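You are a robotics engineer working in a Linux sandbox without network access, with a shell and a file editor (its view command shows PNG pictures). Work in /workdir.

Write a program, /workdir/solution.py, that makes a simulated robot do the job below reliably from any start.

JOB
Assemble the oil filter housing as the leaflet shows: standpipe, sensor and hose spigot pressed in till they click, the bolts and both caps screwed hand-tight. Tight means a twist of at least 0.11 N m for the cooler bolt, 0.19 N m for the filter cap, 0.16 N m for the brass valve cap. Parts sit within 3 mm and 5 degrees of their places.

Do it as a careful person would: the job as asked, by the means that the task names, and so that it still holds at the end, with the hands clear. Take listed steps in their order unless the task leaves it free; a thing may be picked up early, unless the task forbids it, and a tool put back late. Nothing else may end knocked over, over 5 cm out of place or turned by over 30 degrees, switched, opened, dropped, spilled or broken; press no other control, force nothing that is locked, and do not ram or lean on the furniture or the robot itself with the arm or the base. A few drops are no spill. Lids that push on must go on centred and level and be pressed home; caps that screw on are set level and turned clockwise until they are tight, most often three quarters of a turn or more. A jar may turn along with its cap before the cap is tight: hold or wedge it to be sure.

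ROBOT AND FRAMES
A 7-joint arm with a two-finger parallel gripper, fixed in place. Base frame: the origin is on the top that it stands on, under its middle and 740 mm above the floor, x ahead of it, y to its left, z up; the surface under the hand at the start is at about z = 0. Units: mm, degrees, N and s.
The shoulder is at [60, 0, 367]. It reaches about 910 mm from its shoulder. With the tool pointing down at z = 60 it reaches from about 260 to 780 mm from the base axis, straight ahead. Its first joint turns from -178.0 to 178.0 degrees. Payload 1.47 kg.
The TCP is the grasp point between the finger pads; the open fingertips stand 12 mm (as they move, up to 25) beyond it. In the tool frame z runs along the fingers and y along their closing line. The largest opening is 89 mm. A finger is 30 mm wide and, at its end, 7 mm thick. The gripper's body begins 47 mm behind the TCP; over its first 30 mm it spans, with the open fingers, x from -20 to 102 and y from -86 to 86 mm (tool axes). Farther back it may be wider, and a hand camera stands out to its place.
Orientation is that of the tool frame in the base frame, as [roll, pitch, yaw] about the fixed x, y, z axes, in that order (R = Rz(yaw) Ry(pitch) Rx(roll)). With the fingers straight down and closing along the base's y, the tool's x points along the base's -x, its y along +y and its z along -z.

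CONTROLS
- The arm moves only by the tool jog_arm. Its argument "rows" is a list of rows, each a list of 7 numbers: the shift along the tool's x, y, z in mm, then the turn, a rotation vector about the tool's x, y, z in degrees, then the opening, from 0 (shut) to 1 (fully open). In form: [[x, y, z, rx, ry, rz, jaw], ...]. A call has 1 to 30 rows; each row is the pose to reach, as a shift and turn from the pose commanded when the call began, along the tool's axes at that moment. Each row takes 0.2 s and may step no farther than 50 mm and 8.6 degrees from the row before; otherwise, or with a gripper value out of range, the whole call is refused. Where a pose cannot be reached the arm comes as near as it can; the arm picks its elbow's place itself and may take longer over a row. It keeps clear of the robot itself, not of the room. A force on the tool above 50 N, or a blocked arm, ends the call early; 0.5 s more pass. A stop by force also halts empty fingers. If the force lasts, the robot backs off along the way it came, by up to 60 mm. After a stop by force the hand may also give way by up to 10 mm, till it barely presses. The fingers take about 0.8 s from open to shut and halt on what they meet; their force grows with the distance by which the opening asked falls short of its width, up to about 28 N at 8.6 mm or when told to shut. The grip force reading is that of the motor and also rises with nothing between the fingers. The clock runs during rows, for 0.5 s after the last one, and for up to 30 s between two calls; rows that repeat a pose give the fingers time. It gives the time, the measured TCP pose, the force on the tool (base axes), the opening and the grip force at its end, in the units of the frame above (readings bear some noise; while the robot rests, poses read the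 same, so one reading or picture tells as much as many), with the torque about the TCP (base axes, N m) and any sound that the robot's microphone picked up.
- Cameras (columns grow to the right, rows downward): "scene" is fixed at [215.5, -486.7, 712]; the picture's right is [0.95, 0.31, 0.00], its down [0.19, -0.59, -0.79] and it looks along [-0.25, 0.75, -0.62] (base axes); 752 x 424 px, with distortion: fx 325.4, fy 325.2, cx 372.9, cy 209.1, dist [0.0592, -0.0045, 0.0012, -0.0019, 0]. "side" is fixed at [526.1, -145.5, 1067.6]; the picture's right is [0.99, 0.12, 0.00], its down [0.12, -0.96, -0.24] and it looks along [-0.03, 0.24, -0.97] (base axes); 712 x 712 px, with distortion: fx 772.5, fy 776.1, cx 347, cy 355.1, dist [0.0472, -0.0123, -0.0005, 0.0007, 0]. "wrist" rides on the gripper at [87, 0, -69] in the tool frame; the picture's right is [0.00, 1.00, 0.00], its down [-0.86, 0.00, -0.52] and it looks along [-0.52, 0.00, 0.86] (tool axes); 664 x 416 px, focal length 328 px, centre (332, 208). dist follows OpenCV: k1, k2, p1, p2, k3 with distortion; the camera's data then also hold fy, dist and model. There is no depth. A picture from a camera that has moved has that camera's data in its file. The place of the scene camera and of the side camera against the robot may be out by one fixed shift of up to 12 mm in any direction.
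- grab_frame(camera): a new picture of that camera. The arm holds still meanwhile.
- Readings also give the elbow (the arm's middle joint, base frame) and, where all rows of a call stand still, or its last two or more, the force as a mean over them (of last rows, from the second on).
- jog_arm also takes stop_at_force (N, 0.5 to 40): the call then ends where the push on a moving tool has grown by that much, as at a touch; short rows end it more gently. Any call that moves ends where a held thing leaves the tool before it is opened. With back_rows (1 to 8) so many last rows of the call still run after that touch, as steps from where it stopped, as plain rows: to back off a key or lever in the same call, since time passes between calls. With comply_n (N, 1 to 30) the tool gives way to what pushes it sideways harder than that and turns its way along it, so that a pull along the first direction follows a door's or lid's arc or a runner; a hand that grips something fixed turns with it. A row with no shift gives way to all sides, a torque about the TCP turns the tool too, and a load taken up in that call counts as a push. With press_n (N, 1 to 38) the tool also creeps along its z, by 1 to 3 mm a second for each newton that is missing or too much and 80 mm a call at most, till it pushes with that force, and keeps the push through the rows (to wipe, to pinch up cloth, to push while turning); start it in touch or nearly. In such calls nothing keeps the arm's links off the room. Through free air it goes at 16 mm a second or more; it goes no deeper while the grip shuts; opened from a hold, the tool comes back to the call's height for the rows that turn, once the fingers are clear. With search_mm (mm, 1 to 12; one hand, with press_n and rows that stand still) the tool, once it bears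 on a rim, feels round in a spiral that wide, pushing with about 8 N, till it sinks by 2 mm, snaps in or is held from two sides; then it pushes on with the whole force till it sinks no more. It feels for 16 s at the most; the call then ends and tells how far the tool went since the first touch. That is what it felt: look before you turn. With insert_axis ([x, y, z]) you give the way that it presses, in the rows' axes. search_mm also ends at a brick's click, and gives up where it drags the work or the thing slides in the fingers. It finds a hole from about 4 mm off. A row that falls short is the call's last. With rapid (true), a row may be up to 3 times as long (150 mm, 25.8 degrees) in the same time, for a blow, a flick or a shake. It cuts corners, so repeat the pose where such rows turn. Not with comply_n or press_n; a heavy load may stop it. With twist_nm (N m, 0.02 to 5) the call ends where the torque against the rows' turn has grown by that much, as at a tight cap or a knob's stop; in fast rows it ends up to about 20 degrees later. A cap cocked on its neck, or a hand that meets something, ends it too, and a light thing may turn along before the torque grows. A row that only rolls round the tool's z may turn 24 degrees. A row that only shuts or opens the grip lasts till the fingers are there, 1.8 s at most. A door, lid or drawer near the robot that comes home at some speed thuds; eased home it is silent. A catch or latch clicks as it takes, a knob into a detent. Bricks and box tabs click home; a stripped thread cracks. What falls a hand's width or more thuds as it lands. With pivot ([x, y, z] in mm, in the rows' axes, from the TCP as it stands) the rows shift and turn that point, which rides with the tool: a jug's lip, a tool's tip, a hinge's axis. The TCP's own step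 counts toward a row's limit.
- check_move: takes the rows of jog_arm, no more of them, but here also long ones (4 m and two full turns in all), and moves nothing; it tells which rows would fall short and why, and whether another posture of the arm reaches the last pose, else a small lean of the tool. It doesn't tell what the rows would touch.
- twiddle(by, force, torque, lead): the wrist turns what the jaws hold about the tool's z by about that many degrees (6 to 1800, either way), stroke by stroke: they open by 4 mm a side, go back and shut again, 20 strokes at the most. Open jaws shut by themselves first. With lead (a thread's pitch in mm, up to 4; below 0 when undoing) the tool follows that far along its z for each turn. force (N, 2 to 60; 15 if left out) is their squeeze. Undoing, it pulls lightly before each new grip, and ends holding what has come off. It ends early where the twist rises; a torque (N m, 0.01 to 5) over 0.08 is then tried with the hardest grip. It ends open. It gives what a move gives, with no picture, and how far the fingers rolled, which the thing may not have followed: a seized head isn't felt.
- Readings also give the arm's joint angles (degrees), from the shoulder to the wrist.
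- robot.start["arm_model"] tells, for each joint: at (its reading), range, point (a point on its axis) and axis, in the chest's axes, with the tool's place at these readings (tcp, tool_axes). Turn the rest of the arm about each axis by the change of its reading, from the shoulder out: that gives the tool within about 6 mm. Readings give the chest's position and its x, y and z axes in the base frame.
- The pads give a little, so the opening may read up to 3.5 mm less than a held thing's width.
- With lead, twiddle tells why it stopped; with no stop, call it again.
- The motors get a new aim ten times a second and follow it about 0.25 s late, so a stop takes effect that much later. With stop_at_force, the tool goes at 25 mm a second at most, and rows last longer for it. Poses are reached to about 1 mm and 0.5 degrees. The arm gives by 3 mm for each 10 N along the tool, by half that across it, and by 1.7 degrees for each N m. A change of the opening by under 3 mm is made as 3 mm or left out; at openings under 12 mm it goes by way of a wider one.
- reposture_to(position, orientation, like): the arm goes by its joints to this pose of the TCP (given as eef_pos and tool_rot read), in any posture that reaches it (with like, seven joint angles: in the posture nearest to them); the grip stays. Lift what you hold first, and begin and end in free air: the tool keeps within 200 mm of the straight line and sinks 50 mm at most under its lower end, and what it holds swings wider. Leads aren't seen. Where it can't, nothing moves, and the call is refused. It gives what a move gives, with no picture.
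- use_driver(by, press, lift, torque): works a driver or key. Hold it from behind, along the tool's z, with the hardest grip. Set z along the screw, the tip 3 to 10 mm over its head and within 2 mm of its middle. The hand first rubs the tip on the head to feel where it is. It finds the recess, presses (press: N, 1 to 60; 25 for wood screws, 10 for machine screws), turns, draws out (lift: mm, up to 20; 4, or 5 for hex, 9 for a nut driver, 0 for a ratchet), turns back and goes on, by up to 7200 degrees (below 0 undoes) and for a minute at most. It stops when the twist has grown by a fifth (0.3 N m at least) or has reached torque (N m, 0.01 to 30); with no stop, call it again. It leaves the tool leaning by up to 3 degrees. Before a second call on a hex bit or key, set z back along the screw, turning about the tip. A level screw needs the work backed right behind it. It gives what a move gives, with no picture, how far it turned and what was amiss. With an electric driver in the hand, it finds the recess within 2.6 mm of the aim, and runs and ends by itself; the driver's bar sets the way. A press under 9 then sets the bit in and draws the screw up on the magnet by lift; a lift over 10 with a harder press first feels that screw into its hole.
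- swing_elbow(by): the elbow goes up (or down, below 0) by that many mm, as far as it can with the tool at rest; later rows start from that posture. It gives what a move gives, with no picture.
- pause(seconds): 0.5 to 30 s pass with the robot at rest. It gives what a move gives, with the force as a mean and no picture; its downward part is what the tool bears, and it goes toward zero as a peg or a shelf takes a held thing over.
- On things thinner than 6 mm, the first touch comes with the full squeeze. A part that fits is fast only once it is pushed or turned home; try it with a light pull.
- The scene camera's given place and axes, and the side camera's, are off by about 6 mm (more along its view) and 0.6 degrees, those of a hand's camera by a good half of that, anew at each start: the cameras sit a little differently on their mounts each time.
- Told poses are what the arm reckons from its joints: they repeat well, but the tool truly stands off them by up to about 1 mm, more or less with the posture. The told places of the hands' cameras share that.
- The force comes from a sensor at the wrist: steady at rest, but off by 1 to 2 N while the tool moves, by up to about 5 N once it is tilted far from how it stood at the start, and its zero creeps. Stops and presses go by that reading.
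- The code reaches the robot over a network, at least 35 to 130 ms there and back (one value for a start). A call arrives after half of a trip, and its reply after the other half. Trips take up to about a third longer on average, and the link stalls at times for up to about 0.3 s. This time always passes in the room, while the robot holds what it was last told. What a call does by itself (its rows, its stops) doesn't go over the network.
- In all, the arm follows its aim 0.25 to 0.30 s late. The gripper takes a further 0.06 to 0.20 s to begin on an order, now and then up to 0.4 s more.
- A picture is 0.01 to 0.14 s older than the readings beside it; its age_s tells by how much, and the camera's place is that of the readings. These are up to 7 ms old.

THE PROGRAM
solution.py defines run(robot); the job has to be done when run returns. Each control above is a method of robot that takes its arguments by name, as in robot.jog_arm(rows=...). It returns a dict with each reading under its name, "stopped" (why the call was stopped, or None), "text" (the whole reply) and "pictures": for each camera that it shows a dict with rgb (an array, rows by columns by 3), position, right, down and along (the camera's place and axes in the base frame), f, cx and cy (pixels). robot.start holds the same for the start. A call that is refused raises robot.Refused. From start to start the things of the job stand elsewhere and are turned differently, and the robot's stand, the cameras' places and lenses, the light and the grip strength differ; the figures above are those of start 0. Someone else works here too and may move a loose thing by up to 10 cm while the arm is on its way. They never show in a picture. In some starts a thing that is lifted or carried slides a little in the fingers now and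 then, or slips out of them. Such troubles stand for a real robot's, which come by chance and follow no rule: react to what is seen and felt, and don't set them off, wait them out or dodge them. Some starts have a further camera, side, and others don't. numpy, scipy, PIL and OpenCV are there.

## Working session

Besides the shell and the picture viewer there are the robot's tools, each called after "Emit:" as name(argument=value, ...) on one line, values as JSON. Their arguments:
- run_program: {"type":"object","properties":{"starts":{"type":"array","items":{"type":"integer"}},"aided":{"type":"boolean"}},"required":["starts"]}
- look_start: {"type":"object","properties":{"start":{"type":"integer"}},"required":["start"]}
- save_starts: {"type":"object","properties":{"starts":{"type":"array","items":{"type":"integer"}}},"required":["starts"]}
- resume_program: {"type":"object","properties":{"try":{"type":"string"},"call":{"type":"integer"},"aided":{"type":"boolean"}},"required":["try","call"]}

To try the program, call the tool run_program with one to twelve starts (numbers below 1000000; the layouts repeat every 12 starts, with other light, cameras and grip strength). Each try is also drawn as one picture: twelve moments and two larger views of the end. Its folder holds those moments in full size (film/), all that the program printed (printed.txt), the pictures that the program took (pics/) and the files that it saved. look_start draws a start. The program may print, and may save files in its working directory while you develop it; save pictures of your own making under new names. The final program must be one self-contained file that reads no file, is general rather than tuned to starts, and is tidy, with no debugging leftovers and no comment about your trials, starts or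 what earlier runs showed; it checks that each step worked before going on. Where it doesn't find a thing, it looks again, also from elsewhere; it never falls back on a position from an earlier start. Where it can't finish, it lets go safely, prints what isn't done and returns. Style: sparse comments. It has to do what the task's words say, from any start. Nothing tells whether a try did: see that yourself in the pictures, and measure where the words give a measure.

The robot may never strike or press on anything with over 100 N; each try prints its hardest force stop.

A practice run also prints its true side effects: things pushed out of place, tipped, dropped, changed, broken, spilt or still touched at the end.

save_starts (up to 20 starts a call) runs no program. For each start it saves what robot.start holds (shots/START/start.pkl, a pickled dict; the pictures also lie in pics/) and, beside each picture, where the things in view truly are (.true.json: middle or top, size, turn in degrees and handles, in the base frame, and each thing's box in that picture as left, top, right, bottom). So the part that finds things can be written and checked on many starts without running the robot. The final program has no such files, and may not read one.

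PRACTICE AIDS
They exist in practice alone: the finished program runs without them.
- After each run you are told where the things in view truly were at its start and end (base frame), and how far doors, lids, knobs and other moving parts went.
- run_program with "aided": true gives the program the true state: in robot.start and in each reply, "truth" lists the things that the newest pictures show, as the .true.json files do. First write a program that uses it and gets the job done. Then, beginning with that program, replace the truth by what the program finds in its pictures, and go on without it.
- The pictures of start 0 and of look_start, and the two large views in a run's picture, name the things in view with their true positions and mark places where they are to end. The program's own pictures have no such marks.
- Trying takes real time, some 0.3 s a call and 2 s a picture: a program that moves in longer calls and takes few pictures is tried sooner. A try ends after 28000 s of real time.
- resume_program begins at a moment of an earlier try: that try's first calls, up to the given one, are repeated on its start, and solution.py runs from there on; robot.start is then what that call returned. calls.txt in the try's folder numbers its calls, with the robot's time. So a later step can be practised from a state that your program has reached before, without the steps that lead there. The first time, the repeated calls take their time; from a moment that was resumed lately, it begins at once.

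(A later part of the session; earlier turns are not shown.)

```bash
cd /workdir; cat build.py; cat src/a_base.py src/b_world.py
```

```text
import glob,sys
final='final' in sys.argv
extra=[a for a in sys.argv[1:] if a.endswith('.py')]
fs=sorted(glob.glob('/workdir/src/*.py'))
s=''.join(open(f).read() for f in fs+extra)
if final: s=''.join(l for l in s.splitlines(True) if not l.rstrip().endswith('#DBG')).rstrip()+'\n'
compile(s,'solution.py','exec')
open('/workdir/solution.py','w').write(s); print(len(s.splitlines()),'lines')
"""Assemble the oil filter housing in the leaflet's order.

Units are mm, degrees and N. A pose is a pair (position, rotation matrix) in the base frame.
"""
import copy
import functools
import itertools

import cv2
import numpy as np
from scipy.ndimage import map_coordinates
from scipy.optimize import least_squares
from scipy.spatial.transform import Rotation

EX, EY, UP = np.eye(3)


class Failed(Exception):
    """A step did not work."""


# ---------------------------------------------------------------- geometry

def norm(v):
    return np.linalg.norm(v, axis=-1)


def unit(v):
    v = np.asarray(v, float)
    return v / np.maximum(norm(v), 1e-9)[..., None]


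def turn(vector):
    return Rotation.from_rotvec(np.asarray(vector, float), degrees=True).as_matrix()


def turn_of(R):
    return Rotation.from_matrix(R).as_rotvec(degrees=True)


def heading(yaw, rise=0.0):
    yaw, rise = np.radians(yaw), np.radians(rise)
    return np.array([np.cos(yaw) * np.cos(rise), np.sin(yaw) * np.cos(rise), np.sin(rise)])


def yaw_of(v):
    return float(np.degrees(np.arctan2(v[1], v[0])))


def angle(a, b):
    return float(np.degrees(np.arccos(np.clip(unit(a) @ unit(b), -1, 1))))


def frame(z, x=None):
    """The rotation with this z axis whose x axis lies nearest to x."""
    z = unit(z)
    x = np.asarray((EX if abs(z[0]) < 0.8 else EY) if x is None else x, float)
    x = unit(x - z * (x @ z))
    return np.column_stack([x, np.cross(z, x), z])


def swing(a, b):
    """The least rotation that takes direction a to b."""
    axis = np.cross(a, b)
    return turn((unit(axis) if norm(axis) > 1e-8 else frame(a)[:, 0]) * angle(a, b))


def ring(count):
    t = np.linspace(0, 2 * np.pi, count, endpoint=False)
    return np.column_stack([np.cos(t), np.sin(t), 0 * t])


class Place:
    """An upright frame on the bench."""

    def __init__(self, origin, yaw):
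        self.origin = np.array([origin[0], origin[1], origin[2] if len(origin) > 2 else 0.0], float)
        self.yaw = float(yaw)
        self.R = turn(UP * yaw)

    def at(self, points):
        return np.asarray(points, float) @ self.R.T + self.origin

    def local(self, points):
        return (np.asarray(points, float) - self.origin) @ self.R


# ---------------------------------------------------------------- pictures

class View:
    """A picture and its camera. mount is the camera's error on its bracket: shift and turn."""

    def __init__(self, picture, mount=None):
        self.rgb = np.ascontiguousarray(picture["rgb"])
        self.told = np.array(picture["position"], float)
        axes = np.array([picture["right"], picture["down"], picture["along"]], float).T
        self.told_axes = Rotation.from_matrix(axes).as_matrix()
        self.focal = np.array([picture["f"], picture.get("fy", picture["f"])], float)
        self.centre = np.array([picture["cx"], picture["cy"]], float)
        self.dist = picture.get("dist")
        self.size = np.array(self.rgb.shape[1::-1])
        self.free = np.ones(self.rgb.shape[:2], np.uint8)
        self.maps = {}
        self.remount(np.zeros(6) if mount is None else mount)

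    def remount(self, mount):
        self.eye = self.told + self.told_axes @ mount[:3]
        self.axes = self.told_axes @ turn(mount[3:])

    def project(self, points):
        c = (np.asarray(points, float) - self.eye) @ self.axes
        xy = c[..., :2] / np.maximum(c[..., 2:], 1.0)
        if self.dist is not None:
            k1, k2, p1, p2 = self.dist[:4]
            xy = np.clip(xy, -2.2, 2.2)
            x, y = xy[..., 0], xy[..., 1]
            r2 = x * x + y * y
            k = 1 + k1 * r2 + k2 * r2 * r2
            xy = np.stack([x * k + 2 * p1 * x * y + p2 * (r2 + 2 * x * x),
                           y * k + 2 * p2 * x * y + p1 * (r2 + 2 * y * y)], -1)
        return xy * self.focal + self.centre

    def shows(self, pixels, border=4):
        inside = ((pixels >= border) & (pixels < self.size - border - 1)).all(-1)
        u, v = np.moveaxis(np.clip(pixels, 0, self.size - 1).round().astype(int), -1, 0)
        return inside & (self.free[v, u] > 0)

    def map(self, name):
        """A one-channel version of the picture in which a certain look is high."""
        if name not in self.maps:
            rgb = cv2.GaussianBlur(self.rgb.astype(np.float32), (0, 0), 0.6)
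            r, g, b = np.moveaxis(np.log(rgb + 12), -1, 0)
            if name == "light":
                out = (r + g + b) / 3
            elif name == "dark":
                out = -(r + g + b) / 3
            elif name == "orange":
                out = r - g
            elif name == "green":
                out = g - (r + b) / 2
            elif name in ("blue", "grey"):
                out = b - r
            elif name == "yellow":
                out = (r + g) / 2 - b
            else:
                out = (r + b) / 2 - g
            self.maps[name] = out
        return self.maps[name]

    def flatten(self, image, grid):
        """Resample an image at a grid of points in the room; also tell which of them it shows."""
        pixels = self.project(grid).astype(np.float32)
        out = cv2.remap(image, pixels[..., 0], pixels[..., 1], cv2.INTER_LINEAR, borderMode=cv2.BORDER_REPLICATE)
        return out, self.shows(pixels)


def level_grid(low, high, step, z):
    x, y = np.meshgrid(np.arange(low[0], high[0], step), np.arange(low[1], high[1], step))
    return np.stack([x, y, np.full_like(x, z, dtype=float)], -1).astype(float)


def blur(image, sigma):
    return cv2.GaussianBlur(image, (0, 0), sigma)


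# ---------------------------------------------------------------- the things of the job

DECK = 43.7
LEDGE = 8.0
RACK_TOP = 26.0
FLANGE = 9.0
BORE = np.array([-145.0, 0.0])
BOSS = np.array([-89.0, -68.0])
BOSS_TOP = 53.0
RIM = 74.6

# Holes in the housing's frame: x, y and radius.
HOLES = {
    "orange seal": [(-32, -20, 11.4), (32, 20, 11.4)],
    "green seal": [(32, -20, 9.4), (-32, 20, 9.4)],
    "bolt": [(-66, 28, 4.4), (66, 28, 4.4), (-66, -28, 4.4), (66, -28, 4.4)],
    "sensor": [(-19, -68, 6.4)],
    "spigot": [(43, -68, 8.4)],
}

# Where things stand in the rack's frame: x, y and the height of their foot.
RACK_SEATS = {
    "orange seal": [(0, 0, 26), (54, 0, 26)],
    "green seal": [(108, 0, 26), (162, 0, 26)],
    "piston": [(0, 104, 21)],
    "spring": [(162, 104, 21)],
    "brass cap": [(108, 156, 26)],
}

# Outlines of the round parts from foot to top: height along the axis, radius.
PROFILES = {
    "orange seal": [(0, 10.5), (14, 10.5)],
    "green seal": [(0, 8.5), (14, 8.5)],
    "bolt": [(0, 2.7), (1, 3.7), (18.8, 3.7), (18.8, 8.2), (20, 8.2), (20, 7.6), (30, 7.2)],
    "sensor": [(0, 4.3), (1.2, 5.4), (14.3, 5.4), (14.3, 11), (23.8, 11), (23.8, 9.1), (42, 8.5)],
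    "spigot": [(0, 6.2), (1, 7.3), (13.7, 7.6), (13.7, 12.8), (17, 12.8), (17, 9), (48, 9)],
    "standpipe": [(0, 5.5), (1.2, 6.9), (10, 7), (10, 15), (14.3, 15), (14.3, 10.1), (75, 10.1), (84, 6.3)],
    "piston": [(0, 7), (20, 7), (20, 3.5), (28, 3.2)],
    "spring": [(0, 6.4), (19, 6.4)],
    "brass cap": [(0, 14.5), (11, 14.5), (11, 13), (44, 13)],
    "filter": [(0, 23.5), (72, 23.5)],
    "filter cap": [(0, 28.3), (10.5, 28.3), (10.5, 32.5), (14.7, 32.5), (14.7, 29.6), (63.3, 28.8), (67.3, 23.6),
                   (67.3, 17.5), (80, 17.3)],
}
COOLER_PLATE = (78, 40)
COOLER_BLOCK = (37, 28.5)
COOLER_TOP = 47.0
LEAFLET = (420, 320)
LEAFLET_LEAN = 20.0


class Solid:
    """A box whose edges along its z are rounded; with full rounding, a cylinder."""

    def __init__(self, centre, R, half, corner=0.0):
        self.centre, self.R = np.asarray(centre, float), R
        self.half, self.corner = np.asarray(half, float), corner
        self.reach = np.abs(R) @ self.half

    def distance(self, points):
        d = np.abs((points - self.centre) @ self.R) - self.half
        x, y, z = d[..., 0] + self.corner, d[..., 1] + self.corner, d[..., 2]
        side = np.hypot(np.maximum(x, 0), np.maximum(y, 0)) + np.minimum(np.maximum(x, y), 0) - self.corner
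        return np.hypot(np.maximum(side, 0), np.maximum(z, 0)) + np.minimum(np.maximum(side, z), 0)


def block(place, low, high, corner=0.0):
    low, high = np.array(low, float), np.array(high, float)
    return Solid(place.at((low + high) / 2), place.R, (high - low) / 2, corner)


def pillar(place, xy, radius, low, high):
    return Solid(place.at([xy[0], xy[1], (low + high) / 2]), place.R, (radius, radius, (high - low) / 2), radius)


def clearance(points, radii, solids, limit=30.0):
    """How far each ball stands off the solids and the bench, up to the limit."""
    flat = points.reshape(-1, 3)
    radii = np.broadcast_to(radii, points.shape[:-1]).ravel()
    out = np.minimum(limit, flat[:, 2] - radii)
    span = radii + limit
    low, high = (flat - span[:, None]).min(0), (flat + span[:, None]).max(0)
    x, y, z = flat.T.copy()
    for s in solids:
        if (s.centre - s.reach > high).any() or (s.centre + s.reach < low).any():
            continue
        i = np.flatnonzero(np.abs(z - s.centre[2]) < span + s.reach[2])
        i = i[(np.abs(x[i] - s.centre[0]) < span[i] + s.reach[0]) & (np.abs(y[i] - s.centre[1]) < span[i] + s.reach[1])]
        if len(i):
            out[i] = np.minimum(out[i], s.distance(flat[i]) - radii[i])
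    return out.reshape(points.shape[:-1])


def hidden(points, eye, solids, start=2.0):
    """Which points the solids hide from the eye."""
    flat = points.reshape(-1, 3)
    out = np.zeros(len(flat), bool)
    for s in solids:
        o, d = (flat - s.centre) @ s.R, (eye - flat) @ s.R
        length = norm(d)
        d = d / length[:, None] + 1e-9
        a, b = (-s.half - o) / d, (s.half - o) / d
        near, far = np.maximum(np.minimum(a, b).max(1), start), np.minimum(np.maximum(a, b).min(1), length)
        i = np.flatnonzero((near < far) & ~out)
        if len(i):
            t = near[i, None] + (far - near)[i, None] * np.linspace(0.04, 0.96, 9)
            out[i] = s.distance(flat[i, None] + t[..., None] * (d[i] @ s.R.T)[:, None]).min(1) < -0.3
    return out.reshape(points.shape[:-1])


class Part:
    """A part with the middle of its foot at pos; the z of R points to its top."""

    def __init__(self, kind, pos, R):
        self.kind, self.pos, self.R = kind, np.array(pos, float), R
        self.fitted = False
        self.score = 0.0
        self.views = []

    @property
    def axis(self):
        return self.R[:, 2]

    @property
    def lying(self):
        return abs(self.axis[2]) < 0.7

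    @property
    def length(self):
        return COOLER_TOP if self.kind == "cooler" else PROFILES[self.kind][-1][0]

    @property
    def radius(self):
        return 85.0 if self.kind == "cooler" else max(r for _, r in PROFILES[self.kind])

    @property
    def middle(self):
        return self.pos + self.axis * self.length / 2

    def moved(self, pos, R):
        return Part(self.kind, pos, R)

    def solids(self):
        if self.kind == "cooler":
            return [Solid(self.pos + self.axis * FLANGE / 2, self.R, (*COOLER_PLATE, FLANGE / 2), 9),
                    Solid(self.middle, self.R, (*COOLER_BLOCK, COOLER_TOP / 2), 9)]
        out = []
        for (s0, r0), (s1, r1) in zip(PROFILES[self.kind], PROFILES[self.kind][1:]):
            if s1 > s0:
                r = (r0 + r1) / 2
                out.append(Solid(self.pos + self.axis * (s0 + s1) / 2, self.R, (r, r, (s1 - s0) / 2), r))
        return out

    def balls(self):
        """Balls that stand for the part while it is carried: x, y, z, radius in its own frame."""
        if self.kind == "cooler":
            return np.array([(x, y, 4.5, 4.5) for x in np.linspace(-74, 74, 11) for y in np.linspace(-36, 36, 6)])
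        out = []
        for s in Part(self.kind, (0, 0, 0), np.eye(3)).solids():
            r, z, h = s.half[0], s.centre[2], s.half[2]
            size = min(r, h, 6.0)
            for level in np.linspace(z - h + size, z + h - size, int(np.ceil(h / size / 1.5))):
                around = ring(10 if r > 12 else 6) * (r - size) if r > size + 0.5 else np.zeros((1, 3))
                out += [(x, y, level, size) for x, y, _ in around]
        return np.array(out)


BASE = Place((0, 0), 0)
STAND = [
    block(BASE, (-138, -128, 68), (140, 216, 101)),
    pillar(BASE, (0, 0), 128, 0, 70),
    pillar(BASE, (-92, 172), 29, 100, 1400),
    pillar(BASE, (-92, 172), 44, 100, 118),
]
COLUMN = pillar(BASE, (60, 0), 52, 100, 330)
HEADROOM = 76.0
BLANKET = block(BASE, (-2000, -2000, -10), (2000, 2000, HEADROOM))


class World:
    """What is known of the bench."""

    def __init__(self):
        self.housing = self.rack = self.leaflet = None
        self.parts = []

    def instead(self, part, other):
        """A copy in which another part takes the place of this one."""
        world = copy.copy(self)
        world.parts = [other if p is part else p for p in self.parts]
        return world

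    def loose(self, kind):
        return [p for p in self.parts if p.kind == kind and not p.fitted]

    def fitted(self, kind):
        return [p for p in self.parts if p.kind == kind and p.fitted]

    def housing_solids(self, cup=True):
        h = self.housing
        out = [block(h, (-203, -98, 0), (97, 58, LEDGE), 6),
               block(h, (-124, -42, 0), (81, 42, DECK), 10),
               block(h, (-108, -89, 0), (63, -20, DECK), 12),
               pillar(h, BORE, 39, 0, DECK),
               pillar(h, BOSS, 10.5, DECK, BOSS_TOP)]
        out += [pillar(h, xy, 5.5, LEDGE, 12) for xy in itertools.product((-193, 87), (-88, 48))]
        return out + [pillar(h, BORE, 33.5, DECK, RIM)] * cup

    def room(self):
        out = list(STAND)
        if self.housing is None:
            return out
        out.append(block(self.housing, (-2000, 440, -100), (2000, 900, 2000)))
        if self.leaflet is None:
            return out + [block(self.housing, (-400, 130, 0), (260, 440, 150)),
                          block(self.housing, (-400, 180, 0), (260, 440, 310))]
        R = self.leaflet.R @ turn(-EX * LEAFLET_LEAN)
        w, h = LEAFLET[0] / 2 + 5, LEAFLET[1] / 2
        return out + [Solid(self.leaflet.origin + R @ (0, 6, h), R, (w, 10, h + 4)),
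                      block(self.leaflet, (-w, 55, 0), (w, 215, 150))]

    def solids(self, without=(), cup=True):
        out = self.room()
        if self.housing is not None:
            out += self.housing_solids(cup)
        if self.rack is not None:
            out.append(block(self.rack, (-27, -27, 0), (189, 183, RACK_TOP), 3))
        for part in self.parts:
            if not any(part is w for w in without):
                out += part.solids()
        return out

    def floor(self, point):
        """The height of the fixed surface under a point."""
        tops = [0.0]
        for s in self.housing_solids(False)[:4] + [block(self.rack, (-27, -27, 0), (189, 183, RACK_TOP))]:
            if s.distance(np.array([point[0], point[1], s.centre[2]])) < 0:
                tops.append(s.centre[2] + s.half[2])
        return max(tops)
```

```bash
cd /workdir; cat src/c_motion.py src/f_arm.py
```

```text
# ---------------------------------------------------------------- the arm's shape and paths

# The arm with all joints at zero.
JOINT_POINTS = np.array([[60, 0, 367], [60, 0, 367], [60, 0, 660], [112.5, 0, 660],
                         [35, 0, 1002.5], [35, 0, 1002.5], [-41, 0, 1099.5]])
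JOINT_AXES = np.array([UP, EY, UP, EY, UP, EY, UP])
TCP_AT_ZERO = np.array([-41, 0, 1249.5])
TOOL_AT_ZERO = np.diag([-1.0, -1.0, 1.0])
JOINT_LOW = np.array([-171, -110, -168, 27, -168, -55, -168.0])
JOINT_HIGH = np.array([171, 112, 168, 173, 168, 128, 168.0])
SHOULDER = JOINT_POINTS[0]
OPEN = 88.8
CAMERA_AT = np.array([87.0, 0.0, -69.0])
CAMERA_AXES = frame((-0.517, 0, 0.856), EY)

# Link, ball centre with all joints at zero, radius.
ARM_BALLS = np.array([
    (0, 60, -25, 367, 60), (0, 60, 25, 367, 60),
    (1, 60, 85, 367, 60), (1, 60, 90, 425, 54), (1, 60, 75, 480, 54), (1, 60, 20, 510, 54), (1, 60, 0, 550, 52),
    (2, 70, 0, 595, 52), (2, 112, 30, 660, 58), (2, 112, -15, 660, 58), (2, 95, 25, 625, 54),
    (3, 112, -70, 660, 58), (3, 75, -75, 700, 50), (3, 38, -65, 738, 52), (3, 35, 0, 738, 54),
    (3, 35, 0, 780, 50), (3, 35, 0, 820, 50),
    (4, 35, 0, 850, 49), (4, 35, -35, 885, 43), (4, 35, -60, 922, 40), (4, 35, -62, 962, 42), (4, 35, -55, 1002, 50),
    (5, 35, -10, 1002, 52), (5, 35, 28, 1002, 52), (5, -5, 8, 1002, 52), (5, -43, 0, 995, 53),
    (5, -41, 0, 1035, 47), (5, -41, 0, 1068, 44),
], float)
ARM_LINKS = ARM_BALLS[:, 0].astype(int)


def tip_of(gap):
    """How far the fingertips stand beyond the TCP."""
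    return float(np.sqrt(55 ** 2 - (gap / 2 - 8.9) ** 2) - 30)


@functools.lru_cache(maxsize=256)
def finger_balls(gap):
    tip, inner = tip_of(gap), gap / 2
    out = [(x, inner + 3.5, tip - z, 3.5) for x in np.linspace(-12, 12, 5) for z in (3.5, 9, 15, 22, 30, 38)]
    out += [(x, inner + y, tip - 1, 1) for x in np.linspace(-14, 14, 5) for y in (1, 6)]
    out += [(x, inner + y, tip - z, 1) for x in (-14.5, 14.5) for y in (1, 6) for z in (5, 10, 16)]
    out += [(x, inner + 9, tip - z, 4.5) for x in (-6, 0, 6) for z in (15, 22, 29, 36)]
    out += [(x, inner + 8, tip - 45, 9) for x in (-8, 8)]
    knuckle = np.array([inner + 9, tip - 45])
    corner = np.array([np.interp(gap, (0, 27, OPEN), (44, 55, 76)), np.interp(gap, (0, 27, OPEN), (-50, -54, -75))])
    for share in (0.35, 0.7, 1.0):
        out.append((0, *(knuckle + share * (corner - knuckle)), 13))
    out.append((0, *(corner + (40, -90)) / 2, 14))
    out = np.array(out)
    return np.vstack([out, out * (1, -1, 1, 1)])


BODY_BALLS = np.array(
    [(x, y, -57, 12) for x in (-10, 10) for y in (-38, -19, 0, 19, 38)]
    + [(x, y, z, 18) for x in (-18, 18) for y in (-35, -12, 12, 35) for z in (-72, -95)]
    + [(0, y, z, 40) for y in (-15, 15) for z in (-115, -140)]
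    + [(0, 0, -172, 42), (0, -44, -168, 16)]
    + [(-47, y, z, 16) for y in (-9, 9) for z in (-89, -106)]
    + [(93, 0, -81, 25), (70, 0, -102, 14), (50, 0, -113, 14)], float)


def hand_balls(gap, load=None):
    """Balls of the hand in the tool's frame; load is a part with its pose in that frame."""
    out = [finger_balls(gap), BODY_BALLS]
    if load is not None:
        b = load.balls()
        out.append(np.column_stack([b[:, :3] @ load.R.T + load.pos, b[:, 3]]))
    return np.vstack(out)


def hand_clearance(p, R, balls, solids, limit=12.0):
    """The least clearance of the hand at each of several poses."""
    points = balls[:, :3] @ np.swapaxes(R, -1, -2) + p[..., None, :]
    return clearance(points, balls[:, 3], solids + [COLUMN], limit).min(-1)


def about(axis, degrees):
    a = np.radians(degrees)[..., None, None]
    K = np.cross(np.eye(3), axis)
    return np.eye(3) + np.sin(a) * K + (1 - np.cos(a)) * (K @ K)


def links(q):
    """Turn and shift of each link from its place at zero, for rows of joint angles."""
    R, t = np.tile(np.eye(3), (len(q), 1, 1)), np.zeros((len(q), 3))
    turns, shifts = [], []
    for i in range(7):
        pivot = R @ JOINT_POINTS[i] + t
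        R = R @ about(JOINT_AXES[i], q[:, i])
        t = pivot - R @ JOINT_POINTS[i]
        turns.append(R)
        shifts.append(t)
    return np.stack(turns, 1), np.stack(shifts, 1)


def tool_pose(q):
    R, t = links(np.atleast_2d(q))
    return R[:, 6] @ TCP_AT_ZERO + t[:, 6], R[:, 6] @ TOOL_AT_ZERO


def arm_clearance(q, solids, hand=None, limit=30.0):
    """The least clearance of the arm, and of the hand if given, for rows of joint angles."""
    R, t = links(q)
    points = (R[:, ARM_LINKS] @ ARM_BALLS[:, 1:4, None])[..., 0] + t[:, ARM_LINKS]
    radii = ARM_BALLS[:, 4]
    out = clearance(points, radii, solids, limit).min(1)
    low, far = ARM_LINKS < 2, ARM_LINKS > 3
    own = norm(points[:, far, None] - points[:, None, low]) - radii[far, None] - radii[low]
    out = np.minimum(out, own.min((1, 2)) + 14)
    out = np.minimum(out, (COLUMN.distance(points[:, far]) - radii[far]).min(1) + 6)
    p, T = R[:, 6] @ TCP_AT_ZERO + t[:, 6], R[:, 6] @ TOOL_AT_ZERO
    bulk = np.array([(93, 0, -81, 25), (0, 45, -65, 40), (0, -45, -65, 40), (0, 0, -120, 55), (0, 0, 0, 40)])
    near = ARM_LINKS < 4
    body = bulk[:, :3] @ np.swapaxes(T, 1, 2) + p[:, None]
    own = norm(body[:, :, None] - points[:, None, near]) - bulk[:, 3, None] - radii[near]
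    out = np.minimum(out, own.min((1, 2)) + 5)
    return out if hand is None else np.minimum(out, hand_clearance(p, T, hand, solids, limit))


def postures(p, R, step=4.0):
    """The postures that reach each pose, sampled along joint 7: angles (n, k, 7) and cost (n, k)."""
    q7 = np.tile(np.arange(JOINT_LOW[6], JOINT_HIGH[6] + 1, step), 2)
    side = np.repeat([1.0, -1.0], len(q7) // 2)
    R6 = (R @ TOOL_AT_ZERO)[:, None] @ about(UP, -q7)
    span = p[:, None] - R6 @ (TCP_AT_ZERO - JOINT_POINTS[5]) - SHOULDER
    upper, fore = JOINT_POINTS[3] - SHOULDER, JOINT_POINTS[4] - JOINT_POINTS[3]
    bend = (norm(span) ** 2 - upper @ upper - fore @ fore) / (2 * norm(upper) * norm(fore))
    q4 = np.arccos(np.clip(bend, -1, 1)) + np.arctan2(upper[0], upper[2]) - np.arctan2(fore[0], fore[2])
    s4, c4 = np.sin(q4), np.cos(q4)
    beta = np.arctan2(c4 * upper[0] - s4 * upper[2] + fore[0], s4 * upper[0] + c4 * upper[2] + fore[2])
    n, y6 = unit(span), R6[..., 1]
    along = (n * y6).sum(-1)
    across = y6 - along[..., None] * n
    sb, cb = np.sin(beta)[..., None], np.cos(beta)[..., None]
    c = -cb[..., 0] * along / (np.abs(sb[..., 0]) * np.maximum(norm(across), 1e-6))
    across = unit(across)
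    m = c[..., None] * across + (side * np.sqrt(np.maximum(0, 1 - c * c)))[..., None] * np.cross(n, across)
    z4 = cb * n + np.abs(sb) * m
    x4 = (n - cb * z4) / sb
    y4 = np.cross(z4, x4)
    x3, z3 = c4[..., None] * x4 + s4[..., None] * z4, c4[..., None] * z4 - s4[..., None] * x4
    q5 = np.arctan2(-(y6 * x4).sum(-1), (y6 * y4).sum(-1))
    q6 = np.arctan2((R6[..., 2] * np.cross(y6, z4)).sum(-1), (R6[..., 2] * z4).sum(-1))
    both = []
    for s in (1, -1):
        both.append(np.stack([np.arctan2(s * z3[..., 1], s * z3[..., 0]), s * np.arccos(np.clip(z3[..., 2], -1, 1)),
                              np.arctan2(s * y4[..., 2], -s * x3[..., 2]), q4, q5, q6,
                              np.broadcast_to(np.radians(q7), q4.shape)], -1))
    q = np.degrees(np.concatenate(both, 1))
    room = np.minimum(q - JOINT_LOW, JOINT_HIGH - q)
    valid = np.tile((np.abs(bend) < 1) & (np.abs(c) < 1), 2) & (room.min(-1) > 0)
    level = unit(np.cross(UP, n))
    swivel = np.tile(np.degrees(np.arccos(np.clip((y4 * level).sum(-1), -1, 1))), 2)
    cost = ((swivel / 45) ** 2 + (q[..., 2] / 90) ** 2 + (q[..., 4] / 130) ** 2
            + (np.maximum(0, 1 - room / (20, 20, 25, 14, 25, 20, 30)) ** 2).sum(-1) * 2)
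    return q, np.where(valid, cost, np.inf)


def follow(q, p, R):
    """The postures nearest to rows of joint angles that reach the given poses, and their misses."""
    q = np.array(np.atleast_2d(q), float)
    for _ in range(7):
        T, t = links(q)
        tcp = T[:, 6] @ TCP_AT_ZERO + t[:, 6]
        error = np.hstack([(p - tcp) / 300, np.radians(turn_of(R @ np.swapaxes(T[:, 6] @ TOOL_AT_ZERO, 1, 2)))])
        axes = (T @ JOINT_AXES[:, :, None])[..., 0]
        arms = tcp[:, None] - (T @ JOINT_POINTS[:, :, None])[..., 0] - t
        J = np.concatenate([np.cross(axes, arms) / 300, axes], 2)
        move = (J @ np.linalg.solve(np.swapaxes(J, 1, 2) @ J + 3e-4 * np.eye(6), error[..., None]))[..., 0]
        q += np.degrees(move * np.minimum(1, 0.3 / (np.abs(move).max(1, keepdims=True) + 1e-9)))
    return q, norm(error) * 300


def within_limits(q):
    return ((q > JOINT_LOW - 1) & (q < JOINT_HIGH + 1)).all(-1)


def travel(a, b):
    return norm((b - a) * (1, 1, 0.7, 0.8, 0.5, 0.5, 0.35))


def line_posture(points, R, solids, near=None, extra=None):
    """The best posture from which the tool can follow the points at one orientation.

    Returns the joint angles at each point and a cost, or None.
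    """
    q, cost = (a[0] for a in postures(points[-1][None], R[None], 3.0))
    if near is not None:
        cost = cost + travel(near, q) / 200
    if extra is not None:
        cost = cost + extra(q)
    order = np.argsort(cost)[:min(70, np.isfinite(cost).sum())]
    if not len(order):
        return None
    q, cost = q[order], cost[order]
    room = arm_clearance(q, solids)
    keep = np.flatnonzero(room > 2)
    keep = keep[np.argsort((cost + (30 - room) / 15)[keep])[:12]]
    if not len(keep):
        return None
    chain, cost, room = [q[keep]], cost[keep], room[keep]
    for p in points[-2::-1]:
        q, miss = follow(chain[0], p, R)
        cost = np.where((miss < 1) & within_limits(q), cost + (np.abs(q - chain[0]).max(1) / 40) ** 2, np.inf)
        room = np.minimum(room, arm_clearance(q, solids))
        chain.insert(0, q)
    cost = np.where(room > 2, cost + (30 - room) / 15, np.inf)
    i = cost.argmin()
    return (np.array(chain)[:, i], float(cost[i])) if np.isfinite(cost[i]) else None


class Router:
    """Finds a chain of straight moves in joint space that keeps the arm and hand off the solids."""

    MARGIN = 16.0

    def __init__(self, solids, hand, rng):
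        self.solids, self.hand, self.rng = solids, hand, rng
        self.ends = self.slack = self.low = None

    def fits(self, q):
        off = np.stack([travel(end, q) for end in self.ends], 1)
        need = np.minimum(self.MARGIN, (self.slack + off * 0.6).min(1))
        return (arm_clearance(q, self.solids, self.hand, self.MARGIN + 1) >= need) & (
            self.lowest(q) >= np.minimum(HEADROOM + 4, (self.low + off * 0.6).min(1)))

    def lowest(self, q):
        p, R = tool_pose(q)
        return (R[:, 2] @ self.hand[:, :3].T - self.hand[:, 3]).min(1) + p[:, 2]

    def reach(self, a, b):
        """The share of the way from a to b that is free."""
        share = np.linspace(0, 1, int(travel(a, b) / 1.6) + 2)[1:]
        for i in range(0, len(share), 24):
            ok = self.fits(a + share[i:i + 24, None] * (b - a))
            if not ok.all():
                return max(0.0, share[i + ok.argmin()] - 2 * share[0])
        return 1.0

    def free(self, a, b):
        return self.fits(a + np.linspace(0.1, 0.9, 7)[:, None] * (b - a)).all() and self.reach(a, b) == 1

    def raised(self, q, height):
        p, R = tool_pose(q)
        inward = unit((SHOULDER - p[0]) * (1, 1, 0)) * (0.5 if q[3] < 60 else 0)
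        return np.clip(follow(q, p + (UP + inward) * height, R)[0][0], JOINT_LOW, JOINT_HIGH)

    def route(self, start, goal, rounds=500):
        self.ends = np.array([start, goal])
        self.slack = arm_clearance(self.ends, self.solids, self.hand, self.MARGIN + 1) - 1.5
        self.low = self.lowest(self.ends) - 3
        if self.free(start, goal):
            return [start, goal]
        for height in (40, 90, 160):
            for way in ([self.raised((start + goal) / 2, height)],
                        [self.raised(start, height), self.raised(goal, height)]):
                path = [start, *way, goal]
                if all(self.free(a, b) for a, b in zip(path, path[1:])):
                    return self.shorten(path)
        return self.grow(start, goal, rounds)

    def grow(self, start, goal, rounds):
        trees = [([start], [-1]), ([goal], [-1])]

        def extend(tree, target, most):
            nodes, parents = tree
            i = int(travel(np.array(nodes), target).argmin())
            full = min(1.0, most / (travel(nodes[i], target) + 1e-6))
            end = nodes[i] + (target - nodes[i]) * full
            share = self.reach(nodes[i], end)
            if share * travel(nodes[i], end) < 2 and share < 1:
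                return 0.0
            nodes.append(nodes[i] + (end - nodes[i]) * share)
            parents.append(i)
            return share * full

        for n in range(rounds):
            one, other = trees[n % 2], trees[1 - n % 2]
            if n < 4:
                target = self.raised(one[0][0], 120 if n < 2 else 250)
            else:
                centre = start + (goal - start) * self.rng.random()
                target = np.clip(centre + self.rng.normal(0, 25 + 50 * self.rng.random(), 7), JOINT_LOW, JOINT_HIGH)
            if extend(one, target, 50) and extend(other, one[0][-1], 1e4) == 1:
                halves = []
                for nodes, parents in trees:
                    i, half = len(nodes) - 1, []
                    while i >= 0:
                        half.append(nodes[i])
                        i = parents[i]
                    halves.append(half)
                return self.shorten(halves[0][::-1] + halves[1][1:])
        return None

    def shorten(self, path):
        for _ in range(3):
            out, i = [path[0]], 0
            while i < len(path) - 1:
                i = next(j for j in range(len(path) - 1, i, -1) if j == i + 1 or self.free(path[i], path[j]))
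                out.append(path[i])
            for i in range(1, len(out) - 1):
                for share in (0.6, 0.3):
                    q = out[i] + ((out[i - 1] + out[i + 1]) / 2 - out[i]) * share
                    if self.free(out[i - 1], q) and self.free(q, out[i + 1]):
                        out[i] = q
                        break
            path = out
        return path


# ---------------------------------------------------------------- driving the arm

class Arm:
    """The robot, with its last readings and the pose it was last told."""

    def __init__(self, robot, world):
        self.robot, self.world = robot, world
        self.rng = np.random.default_rng(1)
        self.mount = np.zeros(6)
        self.load = None
        self.read(robot.start)
        self.aim = (self.p, self.R)
        self.opening = self.gap

    def read(self, reply):
        self.reply = reply
        self.p = np.array(reply["eef_pos"], float)
        self.R = Rotation.from_euler("xyz", reply["tool_rot"], degrees=True).as_matrix()
        self.q = np.array(reply["joint angles"], float)
        self.gap = float(reply["finger_gap"])
        self.force = np.array(reply["contact_force"], float)
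        return reply

    def call(self, name, **arguments):
        try:
            reply = self.read(getattr(self.robot, name)(**arguments))
        except self.robot.Refused as refusal:
            raise Failed(f"{name} was refused: {refusal}")
        trace(self, name, arguments)  #DBG
        return reply

    def jog(self, poses, **options):
        """Run one row for each pose. Returns why the arm stopped early, or None."""
        p0, R0 = self.aim
        jaw = float(np.clip(self.opening / OPEN, 0, 1))
        rows = [[*map(float, R0.T @ (p - p0)), *map(float, turn_of(R0.T @ R)), jaw] for p, R in poses]
        stopped = self.call("jog_arm", rows=rows, **options)["stopped"]
        lost = stopped or "press_n" in options or norm(self.p - poses[-1][0]) > 14
        self.aim = (self.p, self.R) if lost else poses[-1]
        return stopped

    def slide(self, p, R=None, step=25.0, rest=0, **options):
        """Move the tool along a straight line."""
        p0, R0 = self.aim
        spin = np.zeros(3) if R is None else turn_of(R @ R0.T)
        count = int(np.clip(np.ceil(max(norm(p - p0) / step, norm(spin) / 6)), 1, 30 - rest))
        poses = [(p0 + (p - p0) * s, turn(spin * s) @ R0) for s in np.arange(1, count + 1) / count]
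        return self.jog(poses + poses[-1:] * rest, **options)

    def settle(self, p, R, within=0.35):
        """Go to a pose and take out what the arm falls short by."""
        self.slide(p, R, rest=1)
        for _ in range(3):
            if norm(p - self.p) < within and norm(turn_of(R @ self.R.T)) < 0.4 or norm(p - self.p) > 4:
                break
            self.slide(self.aim[0] + p - self.p, R @ self.R.T @ self.aim[1], rest=1)

    def set_gap(self, gap):
        self.opening = float(np.clip(gap, 0, OPEN))
        self.jog([self.aim] * 3)

    def hand(self):
        return hand_balls(self.gap, self.load)

    def hop(self, q):
        p, R = (a[0] for a in tool_pose(q))
        orientation = Rotation.from_matrix(R @ turn((0.003, 0.004, 0))).as_euler("xyz", degrees=True)
        stopped = self.call("reposture_to", position=p.tolist(), orientation=orientation.tolist(), like=q.tolist())["stopped"]
        self.aim = (self.p, self.R) if stopped else (p, R)
        if stopped:
            raise Failed(f"the arm was stopped on its way: {stopped}")

    def go(self, goal):
        """Go to a posture by short joint moves round whatever is known to be in the way."""
        for attempt in range(4):
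            router = Router(self.world.solids(), self.hand(), self.rng)
            router.MARGIN = (16.0, 24.0, 10.0, 16.0)[attempt]
            path = router.route(self.q, goal)
            if path is None:
                if attempt >= 2:
                    break
                continue
            try:
                for q in self.stages(path, 1.0 if attempt == 0 else 0.5):
                    self.hop(q)
                    if travel(self.q, q) > 22:
                        break
                else:
                    return
            except Failed as trouble:
                print("  route:", trouble)  #DBG
                if "refused" not in str(trouble):
                    raise
        raise Failed("there is no free way for the arm")

    @staticmethod
    def stages(path, scale):
        """Cut a path into hops so short that the arm goes them as planned."""
        for a, b in zip(path, path[1:]):
            for count in range(1, 20):
                q = a + np.linspace(0, 1, 2 * count + 1)[:, None] * (b - a)
                p = tool_pose(q)[0]
                bow = norm(p[1::2] - (p[:-1:2] + p[2::2]) / 2).max()
                if np.abs((b - a) * (1, 1, 1, 1, 0.8, 1, 0.5)).max() / count < 50 * scale and bow < 35 * scale:
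                    break
            yield from q[2::2]

    def view(self, camera="wrist"):
        reply = self.robot.grab_frame(camera=camera)
        view = self.make_view(reply["pictures"][camera], camera)
        keep_view(self, view, reply["pictures"][camera], camera)  #DBG
        return view

    def make_view(self, picture, camera):
        if camera != "wrist":
            return View(picture)
        view = View(picture, self.mount)
        R = view.told_axes @ CAMERA_AXES.T
        view.tool = (self.p, self.R)
        for x, y, z, r in finger_balls(self.gap):
            centre = view.told + R @ ((x, y, z) - CAMERA_AT)
            depth = (centre - view.eye) @ view.axes[:, 2]
            if depth > 25:
                size = (r + 2.2) * view.focal[0] / depth * norm(centre - view.eye) / depth
                cv2.circle(view.free, tuple(int(c) for c in view.project(centre).round()), int(size), 0, -1)
        return view

    def look(self, target, distance, slants=(0, 15, 30), prefer=None, avoid=(), upper=25.0):
        """Take a picture of a point from about that distance, as nearly from the first slant as may be.

        prefer rates the camera's axes; avoid holds views whose line of sight is not to be repeated.
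        """
        solids = self.world.solids()
        poses, costs = [], []
        for slant, scale in itertools.product(slants, (1.0, 1.25, 1.6)):
            for bearing in range(0, 360, 30) if slant else (0,):
                sight = -heading(bearing, 90 - slant)
                eye = target - sight * distance * scale
                if hidden(target[None], eye, solids + [COLUMN], upper)[0]:
                    continue
                again = sum(3 * max(0.0, 1 - angle(sight, target - v.eye) / 30) for v in avoid)
                for roll in range(0, 360, 30):
                    axes = frame(sight, heading(roll)) @ turn(-EX * 6)
                    R = axes @ CAMERA_AXES.T
                    poses.append((eye - R @ CAMERA_AT, R))
                    costs.append(abs(slant - slants[0]) / 14 + (scale - 1) * 4 + again + (prefer(axes) if prefer else 0))
        if not poses:
            raise Failed("there is no line of sight")
        p, R = (np.array(a) for a in zip(*poses))
        q, cost = postures(p, R, 8.0)
        cost = cost + travel(self.q, q) / 90
        pick = cost.argmin(1)
        q, cost = q[np.arange(len(p)), pick], cost.min(1) + costs
        order = np.argsort(cost)[:np.isfinite(cost).sum()]
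        tries = 0
        for i in range(0, len(order), 30):
            some = order[i:i + 30]
            for j in some[arm_clearance(q[some], solids + [BLANKET], self.hand()) > 12]:
                try:
                    self.go(q[j])
                    return self.view()
                except Failed:
                    tries += 1
                    if tries > 3:
                        raise
        raise Failed("there is no place to look from")
```

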